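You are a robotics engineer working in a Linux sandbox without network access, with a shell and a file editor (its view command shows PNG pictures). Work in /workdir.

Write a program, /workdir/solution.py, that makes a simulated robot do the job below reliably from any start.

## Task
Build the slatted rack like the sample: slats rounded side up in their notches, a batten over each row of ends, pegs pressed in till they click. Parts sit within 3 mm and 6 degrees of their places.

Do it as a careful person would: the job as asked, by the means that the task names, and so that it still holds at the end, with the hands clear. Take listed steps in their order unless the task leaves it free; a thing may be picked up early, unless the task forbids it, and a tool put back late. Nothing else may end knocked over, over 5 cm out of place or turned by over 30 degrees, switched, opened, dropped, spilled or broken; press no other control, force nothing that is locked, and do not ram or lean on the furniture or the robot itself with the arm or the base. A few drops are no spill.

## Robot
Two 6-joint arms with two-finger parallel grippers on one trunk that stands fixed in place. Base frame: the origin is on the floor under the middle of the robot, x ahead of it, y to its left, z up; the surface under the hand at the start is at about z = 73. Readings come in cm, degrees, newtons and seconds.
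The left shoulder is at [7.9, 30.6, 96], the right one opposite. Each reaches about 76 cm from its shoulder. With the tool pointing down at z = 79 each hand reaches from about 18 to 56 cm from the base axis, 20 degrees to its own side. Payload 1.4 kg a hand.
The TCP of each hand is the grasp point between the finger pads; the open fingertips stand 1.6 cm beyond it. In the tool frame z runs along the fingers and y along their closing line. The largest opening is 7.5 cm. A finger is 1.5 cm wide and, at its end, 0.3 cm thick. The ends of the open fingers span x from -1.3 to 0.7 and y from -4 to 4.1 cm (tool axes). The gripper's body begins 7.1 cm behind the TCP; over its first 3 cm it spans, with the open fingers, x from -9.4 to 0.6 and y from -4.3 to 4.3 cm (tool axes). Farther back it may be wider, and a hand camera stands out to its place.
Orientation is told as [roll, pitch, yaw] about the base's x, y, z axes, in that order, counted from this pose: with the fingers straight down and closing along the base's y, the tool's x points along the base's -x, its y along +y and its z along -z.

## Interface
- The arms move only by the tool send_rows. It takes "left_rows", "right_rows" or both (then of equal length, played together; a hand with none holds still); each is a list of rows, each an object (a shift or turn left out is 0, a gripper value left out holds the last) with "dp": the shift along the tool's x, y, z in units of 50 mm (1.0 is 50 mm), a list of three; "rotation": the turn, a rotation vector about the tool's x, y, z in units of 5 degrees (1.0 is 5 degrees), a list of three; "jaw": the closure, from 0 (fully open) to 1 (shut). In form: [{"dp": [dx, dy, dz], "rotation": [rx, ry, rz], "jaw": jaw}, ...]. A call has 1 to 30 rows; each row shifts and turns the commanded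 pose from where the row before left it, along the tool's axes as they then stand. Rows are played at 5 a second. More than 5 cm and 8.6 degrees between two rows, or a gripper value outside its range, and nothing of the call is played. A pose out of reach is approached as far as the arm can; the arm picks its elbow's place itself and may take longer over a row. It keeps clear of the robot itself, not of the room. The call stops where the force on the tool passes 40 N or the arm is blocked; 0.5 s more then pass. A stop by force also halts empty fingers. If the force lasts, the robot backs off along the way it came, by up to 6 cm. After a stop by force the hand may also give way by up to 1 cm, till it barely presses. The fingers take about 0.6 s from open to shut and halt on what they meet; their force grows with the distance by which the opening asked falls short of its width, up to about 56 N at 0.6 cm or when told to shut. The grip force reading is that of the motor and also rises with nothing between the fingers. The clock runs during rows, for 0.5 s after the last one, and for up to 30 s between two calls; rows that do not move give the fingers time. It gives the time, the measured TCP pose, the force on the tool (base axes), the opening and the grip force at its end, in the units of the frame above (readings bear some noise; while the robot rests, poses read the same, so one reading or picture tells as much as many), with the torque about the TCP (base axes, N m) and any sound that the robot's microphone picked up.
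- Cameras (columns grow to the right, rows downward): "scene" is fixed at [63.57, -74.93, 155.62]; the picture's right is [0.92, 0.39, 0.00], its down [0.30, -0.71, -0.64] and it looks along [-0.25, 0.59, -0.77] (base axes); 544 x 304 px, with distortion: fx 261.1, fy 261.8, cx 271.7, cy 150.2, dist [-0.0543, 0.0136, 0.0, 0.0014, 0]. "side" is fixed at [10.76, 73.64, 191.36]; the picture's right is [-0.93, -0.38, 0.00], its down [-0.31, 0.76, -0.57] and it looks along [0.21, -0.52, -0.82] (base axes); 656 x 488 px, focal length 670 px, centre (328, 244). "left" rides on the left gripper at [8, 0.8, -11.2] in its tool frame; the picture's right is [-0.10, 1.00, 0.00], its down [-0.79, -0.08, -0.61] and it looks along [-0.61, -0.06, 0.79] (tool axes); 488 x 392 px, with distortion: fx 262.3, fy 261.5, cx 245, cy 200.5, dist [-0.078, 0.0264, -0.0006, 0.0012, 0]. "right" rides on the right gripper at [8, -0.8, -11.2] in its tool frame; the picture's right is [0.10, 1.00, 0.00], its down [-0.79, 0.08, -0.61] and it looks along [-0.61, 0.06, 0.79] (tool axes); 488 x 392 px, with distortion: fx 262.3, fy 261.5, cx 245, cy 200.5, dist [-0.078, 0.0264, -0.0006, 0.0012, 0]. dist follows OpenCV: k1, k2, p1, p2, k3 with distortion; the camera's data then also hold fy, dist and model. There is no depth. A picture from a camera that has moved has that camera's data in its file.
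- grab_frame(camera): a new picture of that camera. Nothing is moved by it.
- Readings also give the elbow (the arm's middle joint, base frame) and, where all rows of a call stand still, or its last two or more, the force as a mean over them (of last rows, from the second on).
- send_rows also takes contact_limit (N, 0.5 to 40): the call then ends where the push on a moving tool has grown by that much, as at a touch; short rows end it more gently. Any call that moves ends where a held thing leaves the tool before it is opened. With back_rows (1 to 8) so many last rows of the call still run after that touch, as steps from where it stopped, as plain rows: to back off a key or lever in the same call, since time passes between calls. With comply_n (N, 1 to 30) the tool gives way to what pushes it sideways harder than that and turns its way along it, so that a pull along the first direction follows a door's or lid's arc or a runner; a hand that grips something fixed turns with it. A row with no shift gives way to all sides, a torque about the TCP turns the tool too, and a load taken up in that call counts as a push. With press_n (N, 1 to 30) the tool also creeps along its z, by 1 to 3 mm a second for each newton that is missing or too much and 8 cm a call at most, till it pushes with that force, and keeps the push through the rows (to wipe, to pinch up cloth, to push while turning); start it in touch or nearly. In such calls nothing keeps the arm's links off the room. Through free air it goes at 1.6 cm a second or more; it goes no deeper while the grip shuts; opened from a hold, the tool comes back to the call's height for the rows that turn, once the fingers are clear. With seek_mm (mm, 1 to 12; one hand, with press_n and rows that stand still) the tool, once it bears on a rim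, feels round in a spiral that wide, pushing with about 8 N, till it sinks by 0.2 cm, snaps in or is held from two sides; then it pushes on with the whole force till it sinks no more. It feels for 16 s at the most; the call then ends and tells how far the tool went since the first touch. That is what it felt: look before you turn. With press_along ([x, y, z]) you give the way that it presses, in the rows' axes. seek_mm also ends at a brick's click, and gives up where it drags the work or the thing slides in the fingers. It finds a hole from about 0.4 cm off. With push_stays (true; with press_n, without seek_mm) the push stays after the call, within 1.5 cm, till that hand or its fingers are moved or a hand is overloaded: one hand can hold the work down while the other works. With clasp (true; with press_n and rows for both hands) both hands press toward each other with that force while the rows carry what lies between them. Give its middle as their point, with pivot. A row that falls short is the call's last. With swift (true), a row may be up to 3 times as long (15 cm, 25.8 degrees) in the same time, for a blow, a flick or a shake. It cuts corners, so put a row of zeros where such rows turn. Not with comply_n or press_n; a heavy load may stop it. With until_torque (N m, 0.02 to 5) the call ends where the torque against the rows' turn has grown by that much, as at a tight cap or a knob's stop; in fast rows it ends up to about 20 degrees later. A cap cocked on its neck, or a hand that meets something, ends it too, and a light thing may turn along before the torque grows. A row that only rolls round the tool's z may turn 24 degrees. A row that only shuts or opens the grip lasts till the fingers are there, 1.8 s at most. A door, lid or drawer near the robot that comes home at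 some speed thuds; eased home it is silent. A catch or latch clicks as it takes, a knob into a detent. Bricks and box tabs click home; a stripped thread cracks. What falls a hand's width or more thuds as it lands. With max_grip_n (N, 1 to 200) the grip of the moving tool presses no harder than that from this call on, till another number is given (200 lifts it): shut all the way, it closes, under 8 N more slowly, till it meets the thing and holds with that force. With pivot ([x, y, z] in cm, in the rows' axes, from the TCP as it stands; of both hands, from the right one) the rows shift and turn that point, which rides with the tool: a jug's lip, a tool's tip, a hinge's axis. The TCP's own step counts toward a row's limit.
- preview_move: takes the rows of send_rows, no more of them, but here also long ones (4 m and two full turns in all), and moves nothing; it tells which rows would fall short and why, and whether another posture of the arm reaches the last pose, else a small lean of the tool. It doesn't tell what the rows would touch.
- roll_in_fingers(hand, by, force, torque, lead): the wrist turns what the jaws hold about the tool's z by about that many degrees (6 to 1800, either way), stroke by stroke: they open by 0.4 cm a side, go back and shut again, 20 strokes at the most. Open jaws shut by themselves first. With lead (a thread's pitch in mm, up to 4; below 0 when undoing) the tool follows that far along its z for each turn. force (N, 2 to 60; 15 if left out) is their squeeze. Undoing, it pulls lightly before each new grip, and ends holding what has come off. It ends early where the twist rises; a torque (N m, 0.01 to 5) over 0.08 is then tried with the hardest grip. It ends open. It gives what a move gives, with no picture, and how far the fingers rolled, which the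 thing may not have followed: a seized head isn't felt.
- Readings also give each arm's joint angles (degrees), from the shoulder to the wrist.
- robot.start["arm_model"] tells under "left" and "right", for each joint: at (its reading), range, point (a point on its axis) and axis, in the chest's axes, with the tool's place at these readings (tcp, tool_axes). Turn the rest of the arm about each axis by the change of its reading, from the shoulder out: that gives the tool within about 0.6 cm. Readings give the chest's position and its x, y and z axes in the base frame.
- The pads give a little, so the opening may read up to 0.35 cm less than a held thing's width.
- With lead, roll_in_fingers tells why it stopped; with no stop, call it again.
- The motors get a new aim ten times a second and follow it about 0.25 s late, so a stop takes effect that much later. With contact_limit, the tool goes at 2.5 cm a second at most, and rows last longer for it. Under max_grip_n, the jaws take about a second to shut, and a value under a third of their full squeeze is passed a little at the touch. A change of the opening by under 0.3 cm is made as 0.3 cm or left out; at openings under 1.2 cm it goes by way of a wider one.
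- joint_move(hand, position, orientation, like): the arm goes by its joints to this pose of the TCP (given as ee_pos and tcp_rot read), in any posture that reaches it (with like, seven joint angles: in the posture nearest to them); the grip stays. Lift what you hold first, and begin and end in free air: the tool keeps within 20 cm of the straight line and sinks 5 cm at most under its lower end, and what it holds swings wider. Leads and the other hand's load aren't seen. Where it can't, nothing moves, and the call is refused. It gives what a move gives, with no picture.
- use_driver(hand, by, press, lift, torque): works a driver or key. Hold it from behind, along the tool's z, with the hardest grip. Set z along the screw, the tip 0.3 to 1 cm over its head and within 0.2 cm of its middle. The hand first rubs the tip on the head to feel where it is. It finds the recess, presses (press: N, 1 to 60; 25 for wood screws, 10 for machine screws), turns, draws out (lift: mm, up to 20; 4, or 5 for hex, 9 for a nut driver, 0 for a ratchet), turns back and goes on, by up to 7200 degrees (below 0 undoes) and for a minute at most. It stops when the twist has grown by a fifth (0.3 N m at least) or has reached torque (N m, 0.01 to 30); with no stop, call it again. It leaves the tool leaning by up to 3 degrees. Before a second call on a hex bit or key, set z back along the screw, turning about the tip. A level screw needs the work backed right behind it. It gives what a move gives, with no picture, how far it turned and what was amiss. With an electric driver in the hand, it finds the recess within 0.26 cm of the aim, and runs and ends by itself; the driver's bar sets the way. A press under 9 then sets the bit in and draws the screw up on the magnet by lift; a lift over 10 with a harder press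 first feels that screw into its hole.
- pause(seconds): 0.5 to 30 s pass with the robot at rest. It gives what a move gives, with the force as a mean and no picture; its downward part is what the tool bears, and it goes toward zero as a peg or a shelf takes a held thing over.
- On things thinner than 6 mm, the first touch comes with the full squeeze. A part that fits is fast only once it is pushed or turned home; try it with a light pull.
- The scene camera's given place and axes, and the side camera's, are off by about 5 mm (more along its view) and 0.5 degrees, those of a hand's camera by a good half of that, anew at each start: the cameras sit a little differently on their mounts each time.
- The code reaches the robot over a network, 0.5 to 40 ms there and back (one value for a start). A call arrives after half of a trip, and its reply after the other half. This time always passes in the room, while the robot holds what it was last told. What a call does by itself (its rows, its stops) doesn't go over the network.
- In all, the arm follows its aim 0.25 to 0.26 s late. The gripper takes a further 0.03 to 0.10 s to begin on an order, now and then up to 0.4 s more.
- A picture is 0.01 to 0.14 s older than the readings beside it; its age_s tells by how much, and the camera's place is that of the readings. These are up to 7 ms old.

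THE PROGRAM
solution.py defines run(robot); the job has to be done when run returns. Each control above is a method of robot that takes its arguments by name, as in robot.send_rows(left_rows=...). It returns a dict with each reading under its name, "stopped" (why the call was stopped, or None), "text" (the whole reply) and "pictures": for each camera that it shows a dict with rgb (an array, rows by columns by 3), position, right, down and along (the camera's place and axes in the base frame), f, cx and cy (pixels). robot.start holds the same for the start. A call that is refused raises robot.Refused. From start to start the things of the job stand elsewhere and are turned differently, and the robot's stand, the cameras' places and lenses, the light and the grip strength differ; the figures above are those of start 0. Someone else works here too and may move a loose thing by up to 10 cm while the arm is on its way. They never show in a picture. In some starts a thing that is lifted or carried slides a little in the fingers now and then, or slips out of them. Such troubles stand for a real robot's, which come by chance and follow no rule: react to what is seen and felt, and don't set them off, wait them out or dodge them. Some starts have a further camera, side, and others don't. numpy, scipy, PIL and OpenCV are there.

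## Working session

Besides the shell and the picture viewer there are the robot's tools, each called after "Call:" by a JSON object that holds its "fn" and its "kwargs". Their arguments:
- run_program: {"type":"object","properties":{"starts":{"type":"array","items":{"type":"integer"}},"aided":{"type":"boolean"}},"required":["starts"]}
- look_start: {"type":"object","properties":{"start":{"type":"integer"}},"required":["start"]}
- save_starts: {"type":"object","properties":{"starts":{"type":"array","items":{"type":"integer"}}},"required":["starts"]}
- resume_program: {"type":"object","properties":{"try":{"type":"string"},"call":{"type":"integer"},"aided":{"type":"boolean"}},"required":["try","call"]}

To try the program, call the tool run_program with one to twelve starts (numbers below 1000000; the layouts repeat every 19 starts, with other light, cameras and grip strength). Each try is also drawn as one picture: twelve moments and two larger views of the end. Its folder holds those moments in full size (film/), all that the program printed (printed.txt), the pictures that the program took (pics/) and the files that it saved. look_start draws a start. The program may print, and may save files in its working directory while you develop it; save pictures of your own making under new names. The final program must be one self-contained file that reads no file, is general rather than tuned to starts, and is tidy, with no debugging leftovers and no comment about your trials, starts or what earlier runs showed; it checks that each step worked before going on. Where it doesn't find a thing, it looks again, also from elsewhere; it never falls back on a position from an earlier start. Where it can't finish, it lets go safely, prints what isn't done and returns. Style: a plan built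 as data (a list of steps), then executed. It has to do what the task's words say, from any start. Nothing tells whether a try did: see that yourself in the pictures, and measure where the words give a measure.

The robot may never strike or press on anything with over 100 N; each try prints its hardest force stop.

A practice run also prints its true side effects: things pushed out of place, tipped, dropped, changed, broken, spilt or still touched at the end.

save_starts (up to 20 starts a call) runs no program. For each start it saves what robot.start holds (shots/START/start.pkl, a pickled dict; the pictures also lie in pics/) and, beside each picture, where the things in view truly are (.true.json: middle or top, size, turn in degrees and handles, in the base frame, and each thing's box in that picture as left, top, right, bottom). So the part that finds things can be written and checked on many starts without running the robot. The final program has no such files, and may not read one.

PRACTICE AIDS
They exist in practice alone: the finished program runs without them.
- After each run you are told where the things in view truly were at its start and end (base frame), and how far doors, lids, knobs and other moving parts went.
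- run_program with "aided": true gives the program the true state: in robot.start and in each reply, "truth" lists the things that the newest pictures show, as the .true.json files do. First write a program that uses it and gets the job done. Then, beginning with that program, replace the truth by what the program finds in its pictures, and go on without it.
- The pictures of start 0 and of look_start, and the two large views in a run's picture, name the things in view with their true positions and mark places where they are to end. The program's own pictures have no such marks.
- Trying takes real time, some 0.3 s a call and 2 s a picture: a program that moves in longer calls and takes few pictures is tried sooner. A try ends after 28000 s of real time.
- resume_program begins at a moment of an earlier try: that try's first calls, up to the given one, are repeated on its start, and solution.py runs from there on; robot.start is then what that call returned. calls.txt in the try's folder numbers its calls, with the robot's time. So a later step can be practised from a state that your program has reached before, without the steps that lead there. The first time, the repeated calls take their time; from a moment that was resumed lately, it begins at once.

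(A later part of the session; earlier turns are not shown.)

```bash
cd /workdir; sed -n 1,330p src/f_steps.py
```

```text
# ---------------------------------------------------------------- taking and putting down

HOVER, SPARE = 4.5, 1.3
TIPS, FINGER_ENDS = np.array([(0, 0, 1.6), (3, 0, 1.6), (0, 3, 1.6)]), box((-1.1, 0.6), [0], [1.6])
WRIST_AND_TIPS, TRUNK_X = np.vstack([TIPS, (0, 0, -15)]), 18


class Grip:
    """A way to take a lying thing: where along it, and how the hand is turned and leant.

    The fingertips go to a height above the thing's origin. A grip that is askew turns the thing.
    """

    def __init__(self, width, along, yaw, lean, height, cost, skew=0):
        self.width, self.pad, self.yaw, self.lean = width, np.array([along, 0, 0]), yaw, lean
        self.height, self.cost, self.skew = height, cost, skew
        self.opening = width + SPARE + abs(skew) / 16

    def tool(self, thing):
        tool = hand_pose((0, 0, 0), heading(thing.pose) + self.yaw + self.skew, self.lean)
        lowest, pad = apply(tool, ONE_FINGER.corners)[:, 2].min(), apply(thing.pose, self.pad)
        tool[:3, 3] = pad - apply(tool, (-0.2, 0, 0.9))
        tool[2, 3] = pad[2] + self.height - lowest
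        return tool

    def load(self, thing, tool=None):
        """The thing in tool axes, once the closing fingers have squared and centred it."""
        pad = apply(thing.pose, self.pad)
        turned_thing = shift(*pad) @ turn("z", self.skew) @ shift(*-pad) @ thing.pose
        held = inverse(self.tool(thing) if tool is None else tool) @ turned_thing
        held[1, :3] = held[1, :3].round()
        rotation = squared_up(held[:3, :3])
        return Thing(thing.kind, pose(rotation, (held[0, 3], -rotation[1] @ self.pad, held[2, 3])))


def slat_grips(width, ends):
    """Grips near the end that points to the camera, so that the slat stays in view."""
    return [Grip(width, sign * along, yaw, lean, 0.1, cost + abs(lean - 22) ** 2 / 60 + abs(skew) / 2, skew)
            for sign, yaw in ((-1, 0), (1, 180)) for along, cost, skew in ends
            for lean in (12, 22, 32, 42, 50)]


SLAT_KINDS = ("green slat", "pale slat")
GRIPS = {kind: slat_grips(WIDTH[kind], ((4, 0, 0), (5, 1, 0), (7.5, 5, 0))) for kind in SLAT_KINDS}
GRIPS["batten"] = [Grip(WIDTH["batten"], along, yaw, lean, 0.2, abs(lean - 20) / 10)
                   for along, yaw in ((-10.5, 0), (10.5, 180)) for lean in (10, 20, 30, 40)]
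GRIPS["peg"] = [Grip(WIDTH["peg"], -0.45, yaw, lean, -0.85, cost)
                for yaw, lean, cost in ((180, -39, 0), (180, -30, 1), (180, -10, 3), (180, 10, 5),
                                        (0, -30, 5), (0, -10, 3), (0, 10, 3), (0, 30, 5))]
# Grips that serve only to lay a thing elsewhere.
ROUGH_GRIPS = {kind: slat_grips(WIDTH[kind], ((0, 0, 0), (7.5, 5, 25), (7.5, 5, -25)))
               for kind in SLAT_KINDS}
ROUGH_GRIPS["batten"] = [Grip(WIDTH["batten"], along, yaw, lean, 0.2, 5)
                         for along in (-5, 0, 5) for yaw in (0, 180) for lean in (0, 20, 40)]
ROUGH_GRIPS["peg"] = [Grip(WIDTH["peg"], -0.45, 180, 30, -0.85, 5)] + [
    Grip(PEG_HEAD + PEG_TIP, (PEG_TIP - PEG_HEAD) / 2, yaw, lean, -0.7, 18)
    for yaw in (90, 270) for lean in (-10, 10, 25, 38)]


def above(where, height=HOVER):
    return shift(z=height) @ where


def cheapest(options):
    """The option with the least cost (its first entry), or None if none is possible."""
    return min((o for o in options if o and o[0] < np.inf), key=lambda o: o[0], default=None)


def strain(arm, room, tool, opening):
    """How awkward a pose is for an arm, the more so if it failed there; infinite if impossible."""
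    q = arm.joints_for(tool)
    if q is None:
        return np.inf
    body, fingers = apply(tool, HAND_BODY), apply(tool, finger_points(opening))
    body_gap = min(room.solid_gap(body), body[:, 2].min() - room.table)
    finger_gap = room.solid_gap(fingers)
    if body_gap < 0.4 or finger_gap < 0.05 or (hovering := arm.joints_for(above(tool))) is None:
        return np.inf
    cramp = max(0, 9 - min(arm.slack(q), arm.slack(hovering) + 2)) ** 2 / 5
    tightness = 3 * max(0, 1 - body_gap) + 8 * max(0, 0.4 - finger_gap)
    clutter = 8 * np.clip(0.4 - room.clutter_gap(np.vstack([body, fingers])), 0, 2.5)
    apart = [norm(apply(tool - old, WRIST_AND_TIPS), axis=1).max() for old in arm.tried]
    failures = 6 * np.exp(-(np.array(apart) / 3) ** 2).sum()
    return cramp + tightness + clutter + failures + 2 * max(0, TRUNK_X - body[:, 0].min())


def takes(room, thing, ways):
    """Those of the ways (cost, arm, grip) in which a thing can be taken, with their whole cost."""
    for cost, arm, grip in ways:
        cost += strain(arm, room, grip.tool(thing), grip.opening)
        if cost < np.inf:
            yield cost, arm, grip


def see_loose(bench, arm, thing, slip):
    """Looks at a loose thing and notes where it lies."""
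    sight, doubt = arm.look(), lying_doubt(thing.kind, slip)
    seen = fit([sight], thing, bench.things([thing]), doubt, 20 if slip > 0.3 else 7)
    if seen.score < (0.2 if thing.kind == "peg" else 0.35):
        bench.mirages.append(thing)
        raise Setback(f"the {thing.kind} is not where it was")
    thing.pose = seen.pose
    return sight


def rest_peg(peg, sight, floor):
    """Corrects what one sight tells badly, a peg's tilt and distance, by how it rests on a floor."""
    seen = -np.degrees(np.arcsin(peg.pose[2, 0]))
    tilt = min(PEG_RESTS, key=lambda rest: abs(rest - seen))
    height = floor - apply(turn("y", tilt), peg.shape.corners)[:, 2].min()
    ray = peg.centre - sight.pose[:3, 3]
    note("tilt", tilt=seen, dz=height - peg.centre[2], at=peg.centre)
    peg.pose = shift(*ray / ray[2] * (height - peg.centre[2])) @ peg.pose @ turn("y", tilt - seen)


def pick(bench, arm, thing, grip):
    arm.tried.append(grip.tool(thing))
    travel(bench, arm, above(grip.tool(thing)), grip.opening)
    see_loose(bench, arm, thing, 0.7)
    arm.move([above(grip.tool(thing), 2.4)], EASY)
    sight = see_loose(bench, arm, thing, 0.3)
    arm.settle(above(grip.tool(thing), 0.5), TIPS, 0.2)
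    arm.move([above(grip.tool(thing), -0.7 * (thing.kind == "peg"))], touching=True)
    if thing.kind == "peg":
        rest_peg(thing, sight, apply(arm.tool, FINGER_ENDS)[:, 2].min())
    arm.grip(0)
    if not grip.width - 0.5 < arm.opening < grip.width + 0.2:
        arm.grip(grip.opening)
        raise Setback(f"the fingers missed the {thing.kind}")
    bench.loose.remove(thing)
    arm.load, arm.origin = grip.load(thing, arm.tool), arm.tool
    arm.move([above(arm.tool, 1), above(arm.tool)], 0.3)
    see_load(bench, arm, arm.look(), settled=False)


def see_load(bench, arm, sight, settled=True):
    """Notes how the load lies in the fingers, seeking farther if it seems to have slid.

    Tells whether it was seen, as far as it should be in view.
    """
    held, others = Thing(arm.load.kind, sight.tool @ arm.load.pose), bench.things()
    seen = fit([sight], held, others, (0.1, 0.03, 0.1, 0.3, 0.5, 0.1), 4) if settled else held
    if settled and seen.certainty is None:
        return True
    if seen.score < 0.6:
        tilt, swings = (0.7, [0]) if held.kind == "peg" else (3, (0, 6, -6, 14, -14, 25, -25))
        guesses = (sight.tool @ shift(z=1) @ turn("y", swing) @ shift(z=-1) @ arm.load.pose
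                   for swing in swings)
        slid = best_of((fit([sight], Thing(held.kind, guess), others, (0.3, 0.1, 0.3, 1, tilt, 0.7), 10)
                        for guess in guesses), 0.5)
        seen = slid if slid.score > seen.score + 0.15 else seen
    if held.kind == "peg":
        camera = sight.pose[:3, 3]
        ray = seen.centre - camera
        seen.pose[:3, 3] = camera + ray * norm(held.centre - camera) / norm(ray)
    if seen.score > 0.2:
        arm.load.pose = inverse(sight.tool) @ seen.pose
    return seen.score > 0.2


def let_go(arm, spare=SPARE):
    """Opens the fingers and lifts them clear; gives the load as it then lies."""
    thing = Thing(arm.load.kind, arm.tool @ arm.load.pose, 1.0)
    arm.load = None
    arm.grip(arm.opening + 0.1 + spare)
    arm.move([above(arm.tool, 1.8), above(arm.tool)], 0.3, touching=True)
    return thing


def laying(bench, load, spot):
    """The tool's pose when it lays its load down as the thing at a spot lies."""
    tool = spot.pose @ inverse(load.pose)
    points = apply(tool, np.vstack([apply(load.pose, load.shape.corners), FINGER_ENDS]))
    return above(tool, bench.table - points[:, 2].min())


def put_down(bench, arm, tool):
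    travel(bench, arm, above(tool))
    arm.move([above(tool, 0.6)], 0.3)
    arm.move([above(tool, -0.1)], touching=True)
    bench.loose.append(let_go(arm))


def free_spots(bench, room, kind, near):
    """A thing of this kind laid in turn at each free spot of the table, the nearest first."""
    spots = floor_grid(WORK_AREA, 4, 1).reshape(-1, 3)
    spots = sorted(spots[(spots @ bench.outline.T).max(1) < -3, :2], key=lambda s: norm(s - near[:2]))
    for (x, y), yaw in itertools.product(spots, range(0, 360, 30)):
        thing = bench.lying(kind, x, y, yaw)
        points = apply(thing.pose, thing.shape.points[::4])
        on_table = (np.c_[points[:, :2], np.ones(len(points))] @ bench.outline.T).max() < 0
        in_frame = (abs(apply(inverse(bench.frame.pose), thing.centre)[:2]) < FRAME_HALF).all()
        if on_table and not in_frame and min(room.solid_gap(points), room.clutter_gap(points)) > 2:
            yield thing


def handier_spot(bench, thing, wanted):
    """The cheapest way (cost, arm, grip, thing, spot) to lay a thing where a wanted way takes it.

    If there is none, it is the way to bring the thing between the two arms.
    """
    room = Room(bench, [thing])
    ways = [(grip.cost / 3, arm, grip) for arm in bench.arms
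            for grip in GRIPS[thing.kind] + ROUGH_GRIPS[thing.kind]]
    ways = sorted(takes(room, thing, ways), key=lambda way: way[0])[:6]
    front, options = apply(bench.frame.pose, (-FRAME_HALF[0] - 5, 0, 0)), []
    for spot in itertools.islice(free_spots(bench, room, thing.kind, front), 600 * bool(ways)):
        then = cheapest(takes(room, spot, wanted))
        if then or not options:
            first = cheapest((cost + strain(arm, room, laying(bench, grip.load(thing), spot), grip.opening),
                              arm, grip) for cost, arm, grip in ways)
            options += [(first[0] + (then[0] if then else 100), *first[1:], thing, spot)] if first else []
        if len(options) > 12:
            break
    return cheapest(options)


def best_seat(bench, arm, room, seats, load):
    """The seat (of the pairs of cost and pose) to which an arm best brings a load."""
    held = inverse(load.pose)
    return cheapest((cost + strain(arm, room, bench.frame.pose @ seat @ held, WIDTH[load.kind]), seat)
                    for cost, seat in seats)


def fetch(bench, kind, seats):
    """Takes a part so that one of the seats is in reach, laying it handier first if that pays."""
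    room, model = Room(bench, bench.loose), bench.lying(kind, 0, 0, 0)
    wanted = [(grip.cost + seat[0], arm, grip) for grip in GRIPS[kind] for arm in bench.arms
              if (seat := best_seat(bench, arm, room, seats, grip.load(model)))]
    wanted.sort(key=lambda way: way[0])
    for relays in range(4):
        parts = sorted((t for t in bench.loose if t.kind == kind), key=lambda t: t.centre[1])
        way = cheapest((cost + 2 * rank + 20 * (thing.score < SURE), arm, grip, thing)
                       for rank, thing in enumerate(parts)
                       for cost, arm, grip in takes(Room(bench, [thing]), thing, wanted))
        relay = None
        if wanted and (not way or way[0] > wanted[0][0] + 10 + 10 * relays):
            relay = cheapest(handier_spot(bench, thing, wanted[:5]) for thing in parts[:-3:-1])
        if relay and (not way or relay[0] + 8 < way[0]):
            _, arm, grip, thing, spot = relay
            note("relay", side=arm.side, cost=relay[0], direct=way and way[0], yaw=grip.yaw, lean=grip.lean, skew=grip.skew, at=thing.centre, to=spot.centre, heading=heading(spot.pose))
            pick(bench, arm, thing, grip)
            put_down(bench, arm, laying(bench, arm.load, spot))
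        elif way:
            _, arm, grip, thing = way
            note("fetch", side=arm.side, cost=way[0], least=wanted[0][0], along=grip.pad[0], yaw=grip.yaw, lean=grip.lean, at=thing.centre)
            pick(bench, arm, thing, grip)
            seat = best_seat(bench, arm, Room(bench), seats, arm.load)
            if not seat:
                raise Setback(f"the {kind} lies badly in the fingers")
            arm.tried.append(holding_at(bench, arm, seat[1]))
            return arm, seat[1]
        else:
            break
    raise Setback(f"no {kind} can be brought to its place")


# ---------------------------------------------------------------- working by eye

def see_frame(bench, sight, moved=None):
    """Fits the frame, together with the battens on it unless they have just been moved."""
    riding = [place for place in BATTEN_PLACES if place is not moved]
    seen = fit_frame(bench, sight, bench.frame.pose, (0.5, 0.5, 0.4, 1.2, 1.2, 1.2), 10, riding)
    if seen.score < 0.25:
        raise Setback("the frame is not where it was")
    bench.frame.pose = seen.pose


def watch(bench, arm):
    """Looks at the frame and the load together; gives the load's pose in the frame's axes."""
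    sight = arm.look()
    see_frame(bench, sight)
    if not see_load(bench, arm, sight):
        raise Setback(f"the {arm.load.kind} is not to be seen in the fingers")
    return inverse(bench.frame.pose) @ sight.tool @ arm.load.pose


def holding_at(bench, arm, where):
    """The tool's pose when its load is at a pose in the frame's axes."""
    return bench.frame.pose @ where @ inverse(arm.load.pose)


def steer(bench, arm, where, points, tolerance):
    """Brings these points of the load to where they belong, by eye."""
    for _ in range(3):
        now = watch(bench, arm)
        note("steer", miss=apply(now, points) - apply(where, points))
        if within(tolerance, now, where, points):
            return
        arm.settle(holding_at(bench, arm, where), apply(arm.load.pose, points), 0.8 * np.array(tolerance))


# ---------------------------------------------------------------- the slats

SLAT_ENDS, NOTCH_DEPTH = box((-SLAT_HALF, SLAT_HALF), [0], [0]), FRAME_TOP - NOTCH_FLOOR


def seat_slat(bench, place):
    """Dips the near end into its notch, draws it against the wall and lowers the far end."""
    arm, seat = fetch(bench, place.kind, [(0, above(place.pose, 0.4) @ turn("z", flip)) for flip in (0, 180)])

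    def slat(ahead, near, far):
        slope = turn("y", np.degrees((near - far) / (2 * SLAT_HALF)))
        return shift(ahead, 0, (near + far) / 2) @ place.pose @ slope @ pose(seat[:3, :3])

    start = slat(0.4, NOTCH_DEPTH + 0.4, NOTCH_DEPTH + 1.5)
    travel(bench, arm, holding_at(bench, arm, above(start, 1.5)))
    for _ in range(5):
        steer(bench, arm, start, SLAT_ENDS, (0.35, 0.15, 0.3))
        way = (slat(0.4, 0.5, NOTCH_DEPTH + 0.4), slat(-0.5, 0.5, NOTCH_DEPTH + 0.4),
               slat(-0.5, 0.35, 0), slat(0, 0.15, 0.1))
        arm.move([holding_at(bench, arm, where) for where in way], touching=True)
        miss = apply(watch(bench, arm), SLAT_ENDS) - apply(slat(0, 0, 0), SLAT_ENDS)
        note("peck", miss=miss)
        if miss[:, 2].max() < NOTCH_DEPTH - 0.4:
            break
        arm.move([holding_at(bench, arm, where) for where in (way[0], start)], touching=True)
    else:
        raise Setback("the slat does not go into its notches")
    let_go(arm, 0.5)
    bench.built[place] = place.pose
    sight = arm.look()
    see_frame(bench, sight)
    seen = see_built(bench, [sight], place, (0.2, 0.2, 0.3, 3, 2, 1), 10)
    note("seated", miss=apply(bench.built[place], SLAT_ENDS) - apply(place.pose, SLAT_ENDS))
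    if not seen or not within((0.8, 0.5, 0.7), bench.built[place], place.pose, SLAT_ENDS):
        del bench.built[place]
        raise Setback(f"the {place.name} does not lie in its notches")
```

```bash
cd /workdir; sed -n 331,620p src/f_steps.py; cat src/g_plan.py src/x_dev.py
```

```text
# ---------------------------------------------------------------- the battens

BATTEN_HOLES = box((-HOLE_Y, HOLE_Y), [0], [0])
FINGERTIP = Shape(finger_solids(0, FINGER[:2]), (1, 1, 1), gap=0.1)
VANTAGES = [((-7, 0, 16), -15, 3), ((-9, 3, 16), -20, 8), ((-12, 8, 15), -25, 15), ((-16, 10, 13), -25, 25)]
PUSH_Y = 11.6                    # between the two outermost slats


def batten_holes(bench, place):
    """Where the right and the left hole of a batten are, in the frame's axes."""
    holes = apply(bench.built[place], BATTEN_HOLES)
    return holes[holes[:, 1].argsort()]


def move_holes(bench, place, holes):
    """Notes that a batten has been moved so that its holes are about here."""
    along = holes[1] - holes[0]
    bench.built[place] = shift(*holes.mean(0)) @ turn("z", np.degrees(np.arctan2(along[1], along[0])))


def survey_batten(bench, arm, place, slip, far_off=False):
    """Notes how a batten lies, from where the camera has the whole frame in view."""
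    bench.level_frame()
    room, vantages = Room(bench), [bench.frame.pose @ sided(arm, *where) for where in VANTAGES]
    costs = [rank + strain(arm, room, tool, 0) for rank, tool in enumerate(vantages)]
    travel(bench, arm, vantages[np.argmin(costs)])
    sight = arm.look()
    if far_off:
        bench.frame.pose = best_of([seek_frame(bench, sight, 1), bench.frame]).pose
    for doubt, reach in ((slip, 20 if slip > 0.3 else 7), (0.1, 3)):
        see_frame(bench, sight, place)
        if not see_built(bench, [sight], place, (doubt, doubt, 0.02, 0.1, 0.05, 3 * doubt), reach):
            raise Setback(f"the {place.name} is not where it was")
    note("batten", miss=batten_holes(bench, place) - apply(place.pose, BATTEN_HOLES))


def touching_pose(point, way, yaw, lean):
    """The tool's pose when its shut fingertips, going this way, meet a point of a batten's side."""
    tool = hand_pose((0, 0, 0), yaw, lean)
    tips = apply(tool, FINGERTIP.corners[FINGERTIP.corners[:, 2] > 1])
    tip = tips[tips @ way > (tips @ way).max() - 0.2].mean(0)
    points = apply(tool, FINGERTIP.points) - tip
    overhang = (points[points[:, 2] < BATTEN_TOP / 2] @ way).max()
    return shift(*point - tip - overhang * way) @ tool


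def next_push(bench, place):
    """The point, direction and length of the push that a batten needs most, in the frame's axes."""
    holes = batten_holes(bench, place) + (0, 0, BATTEN_TOP / 2)
    lack = apply(place.pose, BATTEN_HOLES) - holes
    along = (holes[1] - holes[0]) / (2 * HOLE_Y)
    end = abs(lack[:, 0]).argmax()
    if abs(lack[end, 0]) < min(0.5, abs(lack[0, 1])):
        way = along * np.sign(lack[0, 1])
        return holes.mean(0) - BATTEN_HALF * way, way, abs(lack[0, 1])
    way = np.array([along[1], -along[0], 0]) * np.sign(lack[end, 0])
    side = holes[end] - way * WIDTH["batten"] / 2
    point = side + along * (np.sign(side[1]) * PUSH_Y - side[1]) / along[1]
    length = min(abs(lack[end, 0]), abs(lack[1 - end, 0]) + 2.5)
    return point, np.array([np.sign(way[0]), 0, 0]), length * (HOLE_Y + PUSH_Y) / (2 * HOLE_Y)


def shove(bench, place, point, way, length):
    """Pushes on a batten's side with shut fingers; gives the arm and how far it got."""
    def stroke(yaw, lean):
        touch = touching_pose(point, way, yaw, lean)
        return [bench.frame.pose @ shift(*way * distance) @ touch for distance in (-0.7, length)]

    room = Room(bench, [place])
    best = cheapest((sum(strain(arm, room, tool, 0) for tool in stroke(yaw, lean)) + (abs(yaw) + lean) / 20,
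                     arm, yaw, lean)
                    for arm in bench.arms for yaw in range(-30, 31, 15) for lean in (8, 20, 30, 40, 50))
    if not best:
        raise Setback(f"the {place.name} is out of reach")
    _, arm, yaw, lean = best
    note("push", side=arm.side, cost=best[0], yaw=yaw, lean=lean, point=point, way=way, length=length)
    travel(bench, arm, above(stroke(yaw, lean)[0], 2.5), 0)
    see_frame(bench, arm.look())
    start, end = stroke(yaw, lean)
    arm.settle(start, TIPS[:1], 0.15)
    shares = np.linspace(0, 1 - 0.05 / (length + 0.7), 2 + int(length / 3))[1:]
    arm.move([blend(start, end, share) for share in shares], touching=length > 1)
    lack = apply(end - arm.tool, TIPS[0]) @ bench.frame.pose[:3, :3] @ way
    back = blend(end, start, (0.7 + max(lack, 0)) / (length + 0.7))
    arm.move([back, above(back, 2.5)], 0.3)
    return arm, length - lack


def push_batten(bench, place):
    point, way, length = next_push(bench, place)
    arm, length = shove(bench, place, point, way, length)
    holes = batten_holes(bench, place)
    levered = (holes[:, 1] * point[1] > 0) * 2 * HOLE_Y / (HOLE_Y + PUSH_Y)
    shares = np.ones(2) if abs(way[1]) > 0.5 else levered
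    move_holes(bench, place, holes + shares[:, None] * length * way)
    survey_batten(bench, arm, place, 0.5)


def is_over_holes(bench, place, tolerance=0.6):
    if place not in bench.built:
        return False
    return abs(batten_holes(bench, place) - apply(place.pose, BATTEN_HOLES)).max() < tolerance


def lay_batten(bench, place):
    """Lays a batten across the frame as near to its place as the hand reaches, and pushes it home."""
    if place not in bench.built:
        shorts = np.arange(0, 13, 1.5) if place.pose[0, 3] > 0 else [0]
        arm, seat = fetch(bench, "batten", [(short / 2, shift(-short, 0, 0.1) @ place.pose @ turn("z", flip))
                                            for short in shorts for flip in (0, 180)])
        travel(bench, arm, holding_at(bench, arm, above(seat, 2.5)))
        steer(bench, arm, above(seat, 0.4), BATTEN_HOLES, (0.2, 0.2, 0.4))
        arm.move([holding_at(bench, arm, above(seat, -0.2))], touching=True)
        let_go(arm)
        bench.built[place] = above(seat, -0.1)
        survey_batten(bench, arm, place, 0.3)
    for pushes in range(24):
        if is_over_holes(bench, place, 0.3 if pushes < 14 else 0.45):
            return
        push_batten(bench, place)
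    raise Setback(f"the {place.name} does not come over its holes")


# ---------------------------------------------------------------- the pegs

PEG_POINT = np.array([(PEG_TIP, 0, 0)])
DECK = FRAME_TOP + BATTEN_TOP


FEELING = [(0, 0), (0, 0)] + [(0.25 * np.cos(angle), 0.25 * np.sin(angle)) for angle in np.arange(5) * 2.5]
ENTERED, HOME = BATTEN_TOP + 0.5, PEG_TIP - PEG_HEAD            # depths of a peg's tip
FORCES, GIVE = (2, 4, 6, 9, 12, 15, 18, 21, 24, 27, 30, 33), 0.033     # N; cm per N


def bear_down(arm, point, enough):
    """Pushes straight down harder and harder till it is enough, and eases off again."""
    most = arm.strength(arm.q, point)
    for force in np.minimum(FORCES, most):
        arm.push(point, force)
        if enough(force) or force == most:
            break
    for share in (0.5, 0):
        arm.push(point, share * force)


def tip_depth(bench, arm):
    """How far below the top of the battens the tip of a held peg is."""
    tip = apply(inverse(bench.frame.pose) @ arm.tool @ arm.load.pose, PEG_POINT)[0]
    note("tip", at=np.r_[abs(tip[:2]) - (HOLE_X, HOLE_Y), tip[2] - DECK], F=arm.reply[arm.side + "_ft_force"])
    return DECK - tip[2]


def set_peg(bench, place):
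    """Leads a peg's tip into the batten's hole, feels for the frame's hole and pushes it in."""
    batten, = place.rests_on
    survey_batten(bench, bench.arms[0], batten, 0.4)
    arm, seat = fetch(bench, "peg", [(0, above(place.pose, 0.25) @ turn("x", angle)) for angle in range(0, 360, 15)])
    note("seat", strength=arm.strength(arm.joints_for(holding_at(bench, arm, seat)), apply(arm.load.pose, PEG_POINT[0])), yaw=heading(holding_at(bench, arm, seat) @ FINGERS_DOWN), q=np.degrees(arm.joints_for(holding_at(bench, arm, seat))))
    socket, end = place.pose[:2, 3], int(place.pose[1, 3] > 0)
    ahead = (seat @ inverse(arm.load.pose))[:2, 2]

    def peg(spot, depth):
        return pose(seat[:3, :3], (*spot, DECK + PEG_TIP - depth))

    def bring(spot, *depths):
        arm.move([holding_at(bench, arm, peg(spot, depths[0]))], touching=True)
        arm.settle(holding_at(bench, arm, peg(spot, depths[0])), apply(arm.load.pose, PEG_POINT), (0.15, 0.15, 0.3))
        arm.move([holding_at(bench, arm, peg(spot, depths[1]))], touching=True)

    def finds_hole(hole):
        for error in np.outer((0, 0.35, -0.35), ahead / norm(ahead)):
            bring(hole + error, -0.6, 0.95)
            if tip_depth(bench, arm) > 0.45:
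                return finds_socket(socket + 0.8 * error)
            arm.move([above(arm.tool, 0.9)], touching=True)

    def finds_socket(middle):
        holes = batten_holes(bench, batten)
        holes[end, :2] = socket
        move_holes(bench, batten, holes)
        for number, offset in enumerate(FEELING):
            def enough(force):
                depth = tip_depth(bench, arm) - GIVE * force
                return arm.clicked or depth > HOME - 0.2 or (force > 12 + 2 * number and depth < ENTERED - 0.15)

            bring(middle + offset, 0.7, 1.4)
            bear_down(arm, apply(arm.load.pose, PEG_POINT[0]), enough)
            if tip_depth(bench, arm) > ENTERED:
                return True

    arm.clicked = False
    for _ in range(3):
        hole = batten_holes(bench, batten)[end, :2]
        travel(bench, arm, holding_at(bench, arm, peg(hole, -2.5)))
        steer(bench, arm, peg(hole, -0.6), PEG_POINT, (0.15, 0.15, 0.25))
        if finds_hole(hole):
            break
        arm.move([above(arm.tool, 1), above(arm.tool, 2.5)], touching=True)
        survey_batten(bench, arm, batten, 0.5)
    else:
        raise Setback("the peg does not go into its hole")
    note("home", clicked=arm.clicked, error=apply(inverse(arm.load.pose) @ inverse(arm.tool) @ bench.frame.pose, (*socket, DECK - HOME))[0:3] - PEG_POINT[0], tool=(inverse(arm.tool) @ bench.frame.pose)[:3, :3] @ (np.r_[socket, DECK - HOME] - apply(inverse(bench.frame.pose) @ arm.tool @ arm.load.pose, PEG_POINT)[0]))
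    if arm.clicked:
        bench.clicked.add(place)
    bench.built[place] = peg(socket, HOME if arm.clicked else tip_depth(bench, arm))
    let_go(arm)
    see_peg(bench, arm, place)


def see_peg(bench, arm, place):
    """Looks at a peg in its hole; gives how far its head stands off the batten."""
    sight = arm.look()
    see_frame(bench, sight)
    see_built(bench, [sight], place, (0.2, 0.1, 0.1, 1, 1, 1), 7)
    note("peg", miss=bench.built[place][:3, 3] - place.pose[:3, 3])
    return bench.built[place][2, 3] - place.pose[2, 3]


def press_peg(bench, place):
    """Presses on a peg's head with shut fingers, harder and harder till it clicks."""
    room = Room(bench, [place])

    def pressing(yaw, lean):
        head = apply(bench.built[place], (-PEG_HEAD, 0, 0))
        return bench.frame.pose @ hand_pose(head, yaw, lean) @ shift(-0.45, 0, -1.6)

    best = cheapest((strain(arm, room, above(pressing(yaw, lean), -0.8), 0) + abs(lean - 10) / 5 + abs(yaw) / 60, arm, yaw, lean)
                    for arm in bench.arms for yaw in range(-45, 46, 15) for lean in (10, 16, 22, 28, 35, 42))
    if not best:
        raise Setback(f"the {place.name} is out of reach")
    _, arm, yaw, lean = best
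    note("press", strength=arm.strength(arm.joints_for(pressing(yaw, lean)), (0.45, 0, 1.6)), side=arm.side, cost=best[0], yaw=yaw, lean=lean)
    arm.tried.append(pressing(yaw, lean))
    travel(bench, arm, above(pressing(yaw, lean), 2.5), 0)
    see_peg(bench, arm, place)
    arm.settle(above(pressing(yaw, lean), 0.4), TIPS[:1], (0.15, 0.15, 0.3))
    arm.move([above(pressing(yaw, lean), -0.3)], touching=True)
    arm.clicked = False

    def enough(force):
        note("pushed", force=force, at=apply(inverse(bench.frame.pose) @ arm.tool, (0.45, 0, 1.6)) - place.pose[:3, 3], F=arm.reply[arm.side + "_ft_force"], c=arm.clicked)
        return arm.clicked

    bear_down(arm, (0.45, 0, 1.6), enough)
    arm.move([above(arm.tool, 1), above(pressing(yaw, lean), 2.5)], 0.3, touching=True)
    if not arm.clicked and see_peg(bench, arm, place) > 0.25:
        raise Setback(f"the {place.name} did not click")
    bench.clicked.add(place)
    bench.built[place] = place.pose


# ---------------------------------------------------------------- the frame

FIRM_REACH, LEEWAY = 56.0, 4.0       # of a hand that presses hard; of the frame on the table


def excess_reach(bench):
    """How far the pegs that have yet to click stand beyond where a hand presses hard."""
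    heads = [apply(bench.frame.pose, p.pose[:3, 3]) for p in PEG_PLACES if p not in bench.clicked]
    return max((min(norm((head - arm.chain.points[0])[:2]) for arm in bench.arms) for head in heads),
               default=0) - FIRM_REACH


def slide_rack(bench, place, distance):
    """Slides the pinned rack away from the robot, or toward it, by the middle of a batten."""
    way = np.array([np.sign(distance), 0, 0])
    point = bench.built[place][:3, 3] + (0, 0, BATTEN_TOP / 2) - way * WIDTH["batten"] / 2
    arm, length = shove(bench, place, point, way, abs(distance))
    bench.frame.pose = bench.frame.pose @ shift(*way * length)
    bench.drawn -= way[0] * length
    survey_batten(bench, arm, place, 0.3, far_off=True)


def draw_rack_near(bench, place):
    slide_rack(bench, place, -excess_reach(bench) - 3)


def push_rack_back(bench, place):
    slide_rack(bench, place, bench.drawn - 1)


# ---------------------------------------------------------------- the plan

def is_stuck(bench, arm):
    """Whether a held peg may be in one of the frame's holes."""
    tip = abs(apply(inverse(bench.frame.pose) @ arm.tool @ arm.load.pose, PEG_POINT)[0])
    return norm(tip[:2] - (HOLE_X, HOLE_Y)) < 1.5 and tip[2] < FRAME_TOP - 0.2


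def lay_aside(bench, arm):
    """Puts what an arm holds on the nearest free spot of the table, or else back where it lay."""
    room = Room(bench)
    tools = (laying(bench, arm.load, spot) for spot in free_spots(bench, room, arm.load.kind, arm.tool[:3, 3]))
    easy = (tool for tool in tools if strain(arm, room, tool, arm.opening + SPARE) < 5)
    put_down(bench, arm, next(easy, arm.origin))


def clear_hands(bench):
    """Lays down whatever is held and parks both arms."""
    for arm in bench.arms:
        if arm.load and (arm.opening < 0.5 or (arm.load.kind == "peg" and is_stuck(bench, arm))):
            arm.load = None
            arm.grip(arm.opening + SPARE)
        if arm.aim is None or arm.tool[2, 3] < bench.table + 9:
            arm.back_off(bench.table + 12)
        if arm.load:
            lay_aside(bench, arm)
    for arm in bench.arms:
        if bench.site is None:
            arm.go_by_joints(arm.parking)
        else:
            travel(bench, arm, arm.parking)


def is_in(bench, place):
    return place in bench.built


def is_laid(bench, place):
    """Whether a batten is over its holes, or pinned by a peg at each of them."""
    pegs = [peg for peg in PEG_PLACES if place in peg.rests_on]
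    return is_over_holes(bench, place) or all(peg in bench.clicked for peg in pegs)


def has_clicked(bench, place):
    return place in bench.clicked


def is_near(bench, _):
    return excess_reach(bench) < 0


def is_back(bench, _):
    return bench.drawn < LEEWAY


# Each step is an action, the place that it works on, and the test of whether it is done.
PLAN = ([(seat_slat, place, is_in) for place in SLAT_PLACES]
        + [(lay_batten, place, is_laid) for place in BATTEN_PLACES]
        + [(set_peg, place, is_in) for place in PEG_PLACES]
        + [(draw_rack_near, BATTEN_PLACES[1], is_near)]
        + [(press_peg, place, has_clicked) for place in PEG_PLACES]
        + [(push_rack_back, BATTEN_PLACES[1], is_back)])
PATIENCE = 6                         # rounds that may pass without getting further


def steps_left(bench):
    if bench.frame is None:
        return [step[:2] for step in PLAN]
    return [(action, place) for action, place, is_done in PLAN if not is_done(bench, place)]


def work_round(bench):
    """Takes stock and does the steps that are left; tells whether there were none."""
    clear_hands(bench)
    take_stock(bench)
    for count in range(2 * len(PLAN)):
        if not steps_left(bench):
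            return count == 0
        action, place = steps_left(bench)[0]
        action(bench, place)
        bench.level_frame()
        for arm in bench.arms:
            arm.tried = []


def run(robot):
    """Works through the plan till a fresh look finds every step done."""
    bench, fewest, idle_rounds = Bench(robot), len(PLAN), 0
    while idle_rounds < PATIENCE:
        try:
            if work_round(bench):
                break
        except (Setback, robot.Refused) as setback:
            print("Setback:", setback)
        left = len(steps_left(bench))
        fewest, idle_rounds = min(fewest, left), 0 if left < fewest else idle_rounds + 1
    for _ in range(3):
        try:
            clear_hands(bench)
            break
        except (Setback, robot.Refused) as setback:
            print("Setback:", setback)
    undone = [f"{action.__name__} ({place.name})" for action, place in steps_left(bench)]
    print("Not done: " + ", ".join(undone) if undone else "The rack is built.")
import pickle, time, traceback
LOG, SHOTS = [], [0]
def note(tag, **kw):
    LOG.append(dict(tag=tag, shot=SHOTS[0], **kw))
def dump():
    pickle.dump(LOG, open('log.pkl', 'wb'))
_look, _fit, _send, _reach = Arm.look, fit, Arm.send, Arm.reach
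def look(self):
    s = _look(self); SHOTS[0] += 1; s.number = SHOTS[0]
    note('look', real=time.time(), side=self.side, q=s.q, drive=s.drive, opening=s.opening, truth=self.reply.get('truth'))
    return s
def fit(views, thing, others, doubt, reach, riders=()):
    v = views[0]; seen = _fit(views, thing, others, doubt, reach, riders)
    note('fit', number=v.number, side=v.arm.side, view=v.pose, mount=v.arm.errors.mount(), opening=v.opening, kind=thing.kind, guess=thing.pose, pose=seen.pose,
         score=seen.score, certainty=seen.certainty, others=[(o.kind, o.pose) for o in others], doubt=doubt, reach=reach, riders=[(o.kind, o.pose) for o in riders])
    return seen
def send(self, rows, **options):
    try: _send(self, rows, **options)
    finally:
        r = self.reply; text = [l for l in r['text'].split('\n') if not l.startswith(('left_', 'right_', 'chest', 'clock', 'stops so far'))]
        note('send', side=self.side, rows=len(rows), clock=r['clock'], q=self.q, aim=self.aim, tool=self.tool, opening=self.opening, force=r[self.side + '_ft_force'], text=text, truth=r.get('truth'))
def reach(self, goals, pace, opening=None, touching=False):
    q0 = self.q; _reach(self, goals, pace, opening, touching)
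    note('reach', side=self.side, q0=q0, goal=goals[-1], q=self.q, drive=self.drive, lead=self.lead.copy(), pace=pace, touching=touching, miss=self.tool[:3, 3] - self.errors.tool(goals[-1])[:3, 3])
Arm.look, Arm.send, Arm.reach = look, send, reach
CALLS, STATE = [0], None
class Counting:
    def __init__(self, robot): self.robot, self.start, self.Refused = robot, robot.start, robot.Refused
    def __getattr__(self, name):
        def call(**kw):
            CALLS[0] += 1; return getattr(self.robot, name)(**kw)
        return call
def state_of(b):
    return dict(call=CALLS[0], arms=[(a.errors.values, a.lead.copy(), a.drive) for a in b.arms], frame=b.frame.pose, built={p.name: w for p, w in b.built.items()}, loose=[(t.kind, t.pose) for t in b.loose], table=b.table, outline=b.outline, clicked=[p.name for p in b.clicked], site=b.site, drawn=b.drawn)
_Bench, _stock, _run, _print = Bench, take_stock, run, print
def Bench(robot):
    b = _Bench(robot)
    if STATE:
        named = {p.name: p for p in PLACES}
        for a, (values, lead, drive) in zip(b.arms, STATE['arms']): a.errors.values, a.lead, a.drive = values, lead, drive
        b.frame, b.built = Thing('frame', STATE['frame']), {named[n]: w for n, w in STATE['built'].items()}
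        b.clicked = {named[n] for n in STATE.get('clicked', [])}
        b.loose, b.table, b.outline = [Thing(*t) for t in STATE['loose']], STATE['table'], STATE['outline']
        b.site, b.drawn = STATE.get('site', STATE['frame']), STATE.get('drawn', 0)
    return b
def take_stock(bench):
    _stock(bench)
    note('stock', table=bench.table, clutter=bench.clutter, things=[(t.kind, t.pose, t.score) for t in bench.things()], errors=[a.errors.values for a in bench.arms])
    _print(f'[stock {SHOTS[0]}: {len(bench.loose)}+{len(bench.built)}]', end=' ')
def logged(step):
    def call(bench, *what):
        note('place', name=step.__name__ + ' ' + what[0].name, state=state_of(bench)); step(bench, *what); pass
    call.__name__ = step.__name__; return call
PLAN = [(logged(step), *what) for step, *what in PLAN]
def print(*a):
    note('setback', why=' '.join(map(str, a))); _print('|', SHOTS[0], *[str(x).replace('Setback:', '').replace('the ', '')[-200:].split('; commanded')[0].split('hand): ')[-1][:50] for x in a], end='| ')
def run(robot):
    note('start', start=robot.start); CALLS[0] = STATE['call'] if STATE else 0
    try: _run(Counting(robot))
    except Exception: _print(traceback.format_exc()[-900:])
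    finally: dump()
```

```bash
cd /workdir; cat tmp/log.py tmp/t2.py tmp/mk.py tmp/ed.py; ls; ls runs 2>/dev/null | tail -15; df -h /workdir | tail -1
```

```text
"""python tmp/log.py RUN list FROM TO [tags] | show N N N ... [k=2 crop=..]"""
exec(open('/workdir/tmp/lib.py').read())
def note(*a,**k): pass
def load(run):
    d=(glob.glob(f'runs/{run}') or sorted(glob.glob(f'runs/{run}*')))[0]; L=pickle.load(open(d+'/log.pkl','rb'))
    files=[f for f in sorted(glob.glob(d+'/pics/*.png'),key=lambda f:int(os.path.basename(f).split('_')[0])) if not os.path.basename(f).startswith('000_')]
    n=max(e['shot'] for e in L); return L,files[-n:] if n else []
def picture(f):
    j=json.load(open(f[:-4]+'.json')); j['rgb']=cv2.imread(f)[:,:,::-1].copy(); return j
def view_of(e,files):
    v=View(picture(files[e['number']-1]),e['view']); Mi=inverse(e['mount'])
    if e['kind']!='fingertips': v.hidden=v.cover([apply(Mi,s) for s in finger_solids(e['opening'],FINGER)+[PALM]])
    return v
def d6(a,b): return untwist(inverse(a)@b)*[1,1,1,57.3,57.3,57.3]
def line(e):
    t=e['tag']
    if t=='fit': return f"fit {e['kind']} {e['score']:.2f} d{d6(e['guess'],e['pose'])} at {e['pose'][:3,3]}"
    if t=='send': return f"send {e['side']} {e['rows']} t{e['clock']} {e['tool'][:3,3]} o{e['opening']} F{e['force']} {e['text'] or ''}"
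    if t=='reach': return f"reach {e['side']} miss{e['miss']} want{np.degrees(e['goal']-e['q0'])} lack{np.degrees(e['goal']-e['q'])} {'touch' if e['touching'] else ''}"
    if t in('look','start','stock'): return t
    return t+' '+' '.join(f"{k}={np.round(v,2).tolist() if isinstance(v,(np.ndarray,float)) else v}" for k,v in e.items() if k not in('tag','shot','grip','truth','state'))
def shown(run,n,k=1,crop=None,refit=False):
    L,files=load(run)
    es=[e for e in L if e['tag']=='fit' and e['number']==n]; last={e['kind']:e for e in es}
    if not es: im=cv2.resize(picture(files[n-1])['rgb'],None,fx=k,fy=k)
    else:
        v=view_of(es[0],files); things=[Thing(e['kind'],e['pose']) for e in last.values()]
        if refit:
            things=[fit([v],Thing(e['kind'],e['guess']),[Thing(*o) for o in e['others']],e['doubt'],e['reach'],[Thing(*o) for o in e['riders']]) for e in last.values()]
            print(run,n,[(t.kind,round(e['score'],2),round(float(t.score),2)) for t,e in zip(things,last.values())])
        others=[Thing(k,p) for k,p in es[-1]['others'] if not any(k==t.kind and norm(p[:3,3]-t.centre)<1.5 for t in things)]
        im=draw(v,things,others,k,crop,True).copy()
    cv2.putText(im,f'{run} {n}',(5,20),0,.6,(255,255,255),2); return im
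if __name__=='__main__':
    L,files=load(sys.argv[1])
    if sys.argv[2]=='list':
        for e in L:
            if int(sys.argv[3])<=e['shot']<=int(sys.argv[4]) and (e['tag'] in sys.argv[5:] or (len(sys.argv)<6 and e['tag']!='look')): print(e['shot'],line(e))
    else:
        opt=dict(k=1,crop=None,cols=3); ims=[]
        for a in sys.argv[3:]:
            if '=' in a: opt[a.split('=')[0]]=eval(a.split('=')[1])
        for a in sys.argv[3:]:
            if '=' in a: continue
            es=[e for e in L if e['tag']=='fit' and e['number']==int(a)]; last={}
            for e in es: last[e['kind']]=e
            if not es:
                im=cv2.resize(picture(files[int(a)-1])['rgb'],None,fx=opt['k'],fy=opt['k'],interpolation=cv2.INTER_CUBIC); c=opt['crop']; k=opt['k']
                ims.append(im[c[1]*k:c[3]*k,c[0]*k:c[2]*k] if c else im); continue
            v=view_of(es[0],files); things=[Thing(e['kind'],e['pose']) for e in last.values()]
            things+=[Thing(k,e['pose']@inverse(e['guess'])@p) for e in last.values() for k,p in e.get('riders',[]) if not any(k==t.kind and norm(p[:3,3]-t.centre)<1.5 for t in things)]
            others=[Thing(k,p) for k,p in es[-1]['others'] if not any(k==t.kind and norm(p[:3,3]-t.centre)<1.5 for t in things)]
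            im=draw(v,things,others,opt['k'],opt['crop'],True).copy(); cv2.putText(im,a,(5,20),0,.6,(255,255,255),2); ims.append(im)
        mosaic(ims,min(opt['cols'],len(ims)))
exec(open('/workdir/tmp/log.py').read().split("if __name__")[0])
np.set_printoptions(precision=1,suppress=True,linewidth=200)
def seg(run,a,b):
    L,_=load(run); print('==',run)
    for e in L:
        if a<=e['shot']<=b:
            if e['tag']=='send': print(e['shot'],'send',e['rows'],e['tool'][:3,3],'F',e['force'],'lag',None if e['aim'] is None else np.degrees(e['aim']-e['q']),[t[:90] for t in e['text'] if 'joints allow' not in t] or '')
            elif e['tag'] in('tip','seat','fetch','relay','setback','press','pushed','home','place','peg','batten','push','steer','peck','seated'): print(e['shot'],line(e)[:200])
if __name__=='__main__':
    a=sys.argv[1:]
    for i in range(0,len(a),3): seg(a[i],int(a[i+1]),int(a[i+2]))
"""python tmp/mk.py [RUN 'step name' [nth]] [extra.py]: builds the dev solution.py"""
import sys,glob,pickle
args=[a for a in sys.argv[1:] if not a.endswith('.py')]
s=''.join(open(f).read() for f in sorted(glob.glob('/workdir/src/[a-x]_*.py')))
if args:
    d=(glob.glob(f'/workdir/runs/{args[0]}') or sorted(glob.glob(f'/workdir/runs/{args[0]}*')))[0]; L=pickle.load(open(d+'/log.pkl','rb'))
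    st=[e for e in L if e['tag']=='place' and e['name'].startswith(args[1])][int(args[2]) if len(args)>2 else 0]['state']
    s+=f"STATE = pickle.loads({pickle.dumps(st)!r})\n"; print('resume',d.split('/')[-1],'call',st['call'])
s+=''.join(open(a).read() for a in sys.argv[1:] if a.endswith('.py'))
compile(s,'solution.py','exec'); open('/workdir/solution.py','w').write(s)
def edit(p,*pairs):
    p='/workdir/src/'+p+'.py'; s=open(p).read()
    for a,b in pairs:
        assert s.count(a)>=1,(p,a[:60]); s=s.replace(a,b)
    open(p,'w').write(s)
def between(p,a,b,new):
    p='/workdir/src/'+p+'.py'; s=open(p).read(); i=s.index(a); j=s.index(b,i) if b else len(s); open(p,'w').write(s[:i]+new+s[j:])
devlib.py
exp1.py
exp2.py
exp3.py
exp4.py
exp5.py
exp6.py
exp7.py
kin.py
pics
runs
shots
solution.py
src
start0
tmp
vis0.py
vis1.py
031_start1
032_start1
033_start1
034_start13
034_start14
034_start15
034_start16
034_start17
034_start18
034_start19
034_start20
034_start21
034_start22
034_start23
034_start24
/dev/vda        252G  3.8G   78G   5% /
```

```bash
cd /workdir; for s in 13 14 15 16 17 18 19 20 21 22 23 24; do echo "== $s"; cat runs/034_start$s/printed.txt | cut -c1-1500; done
```

```text
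== 13
| 18  left camera sees too little of frame| [stock 36: 15+0] | 85  slat 7 from right does not lie in its notches| [stock 95: 8+7] | 112  held thing left tool| [stock 122: 6+9] | 127  left arm does not reach| [stock 147: 5+9] | 162  frame is not where it was| [stock 182: 4+10] | 201  frame is not where it was| [stock 221: 4+10] | 221  far batten is out of reach| [stock 241: 4+10] | 241  far batten is out of reach| [stock 261: 4+10] | 261  far batten is out of reach| | 261 r left peg), set_peg (near right peg), set_peg (ne| 
== 14
[stock 18: 15+0] | 68  pale slat is not where it was| [stock 78: 8+7] [stock 168: 0+15] | 168 The rack is built.| 
== 15
[stock 28: 15+0] | 68  held thing left tool| [stock 88: 10+5] | 99  held thing left tool| [stock 119: 9+6] | 130  pale slat is not where it was| [stock 150: 8+7] | 154  pale slat is not where it was| [stock 174: 8+7] | 175  pale slat is not where it was| [stock 195: 8+7] | 200  pale slat is not where it was| [stock 220: 8+7] | 242  right arm is held back| [stock 262: 6+9] | 315  arm was blocked| [stock 335: 2+13] | 346  fingers missed peg| [stock 366: 1+14] | 371  force on tool passed its limit at 126 N (readings | [stock 381: 1+14] | 414  near batten is out of reach| [stock 424: 0+15] | 424  near batten is out of reach| [stock 434: 0+15] | 434  near batten is out of reach| [stock 444: 0+15] | 444  near batten is out of reach| [stock 454: 0+15] | 454  near batten is out of reach| [stock 464: 0+15] | 464  near batten is out of reach| [stock 474: 0+15] | 474  near batten is out of reach| | 474 Not done: push_rack_back (near batten)| 
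== 16
[stock 28: 15+0] | 29  green slat is not where it was| [stock 49: 15+0] | 93  slat 6 from right does not lie in its notches| [stock 113: 9+5] | 115  held thing left tool| [stock 135: 9+5] | 152  arm was blocked (hand on something outside)| | 152  left arm is held back| | 152  force on tool passed its limit at 44 N (readings a| | 152  left arm is held back| | 152  left arm is held back| | 152  left arm is held back| | 152  left arm is held back| | 152  left arm is held back| | 152 g (far right peg), set_peg (far left peg), set_peg| 
== 17
[stock 18: 15+0] | 104  far batten is out of reach| [stock 114: 3+12] | 114  far batten is out of reach| [stock 134: 3+12] | 134  far batten is out of reach| [stock 154: 3+12] | 154  far batten is out of reach| [stock 174: 3+12] | 174  far batten is out of reach| [stock 194: 3+12] | 194  far batten is out of reach| [stock 214: 3+12] | 214  far batten is out of reach| | 214 tten (far batten), set_peg (far left peg), set_peg| 
== 18
[stock 28: 15+0] | 136  arm was blocked| [stock 146: 3+12] | 165  near batten is not where it was| [stock 185: 2+12] | 185  no batten can be brought to its place| [stock 205: 2+12] | 205  no batten can be brought to its place| [stock 225: 2+12] | 225  no batten can be brought to its place| [stock 245: 2+12] | 245  no batten can be brought to its place| [stock 265: 2+12] | 265  no batten can be brought to its place| [stock 285: 2+12] | 285  no batten can be brought to its place| | 285 Not done: lay_batten (near batten), set_peg (near | 
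== 19
| 18  left camera sees too little of frame| [stock 46: 15+0] | 47  green slat is not where it was| [stock 67: 15+0] | 117  slat 7 from right does not lie in its notches| [stock 137: 8+6] | 153  slat does not go into its notches| [stock 173: 8+6] | 190  slat does not go into its notches| [stock 200: 8+7] | 210  fingers missed green slat| [stock 220: 7+8] | 222  fingers missed green slat| [stock 232: 7+8] | 234  fingers missed green slat| [stock 244: 7+8] | 246  fingers missed green slat| [stock 256: 7+8] | 275  far batten is not where it was| [stock 295: 5+9] | 304  far batten is not where it was| [stock 324: 4+9] | 324  no green slat can be brought to its place| [stock 344: 4+9] | 344  no green slat can be brought to its place| | 344 g (far right peg), set_peg (far left peg), set_peg| 
== 20
[stock 18: 15+0] | 130  arm was blocked| [stock 140: 3+12] | 140  far batten is out of reach| [stock 150: 3+12] | 150  far batten is out of reach| [stock 160: 3+12] | 160  far batten is out of reach| [stock 170: 3+12] | 170  far batten is out of reach| [stock 180: 3+12] | 180  far batten is out of reach| [stock 190: 3+12] | 190  far batten is out of reach| [stock 200: 3+12] | 200  far batten is out of reach| | 200 r left peg), set_peg (near right peg), set_peg (ne| 
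== 21
[stock 18: 15+0] | 26  pale slat is not where it was| [stock 36: 14+1] | 150  frame is not where it was| [stock 160: 1+14] [stock 183: 0+15] | 183 The rack is built.| 
== 22
[stock 18: 15+0] | 47  slat 4 from right does not lie in its notches| [stock 57: 11+4] | 123  frame is not where it was| [stock 133: 5+10] | 134  frame is not where it was| [stock 144: 5+10] | 168  far batten is out of reach| [stock 178: 5+10] | 180  far batten is out of reach| [stock 190: 5+10] | 190  far batten is out of reach| [stock 200: 5+10] | 200  far batten is out of reach| [stock 210: 5+10] | 210  far batten is out of reach| | 210 r left peg), set_peg (near right peg), set_peg (ne| 
== 23
[stock 18: 15+0] | 33  slat 2 from right does not lie in its notches| [stock 53: 13+2] | 72  slat 4 from right does not lie in its notches| [stock 92: 11+4] | 117  pale slat is not where it was| [stock 137: 9+6] | 145  slat 7 from right does not lie in its notches| [stock 165: 8+7] | 166  pale slat is not where it was| [stock 186: 8+7] | 187  pale slat is not where it was| [stock 207: 8+7] | 208  pale slat is not where it was| [stock 228: 7+7] | 228  no pale slat can be brought to its place| [stock 248: 7+7] | 248  no pale slat can be brought to its place| [stock 268: 7+7] | 268  no pale slat can be brought to its place| [stock 288: 7+7] | 288  no pale slat can be brought to its place| | 288 r left peg), set_peg (near right peg), set_peg (ne| 
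== 24
[stock 28: 15+0] | 140  arm was blocked| [stock 160: 3+12] | 205  near batten is out of reach| [stock 215: 0+15] | 215  near batten is out of reach| [stock 225: 0+15] | 225  near batten is out of reach| [stock 235: 0+15] | 235  near batten is out of reach| [stock 245: 0+15] | 245  near batten is out of reach| [stock 255: 0+15] | 255  near batten is out of reach| [stock 265: 0+15] | 265  near batten is out of reach| | 265 Not done: push_rack_back (near batten)| 
```

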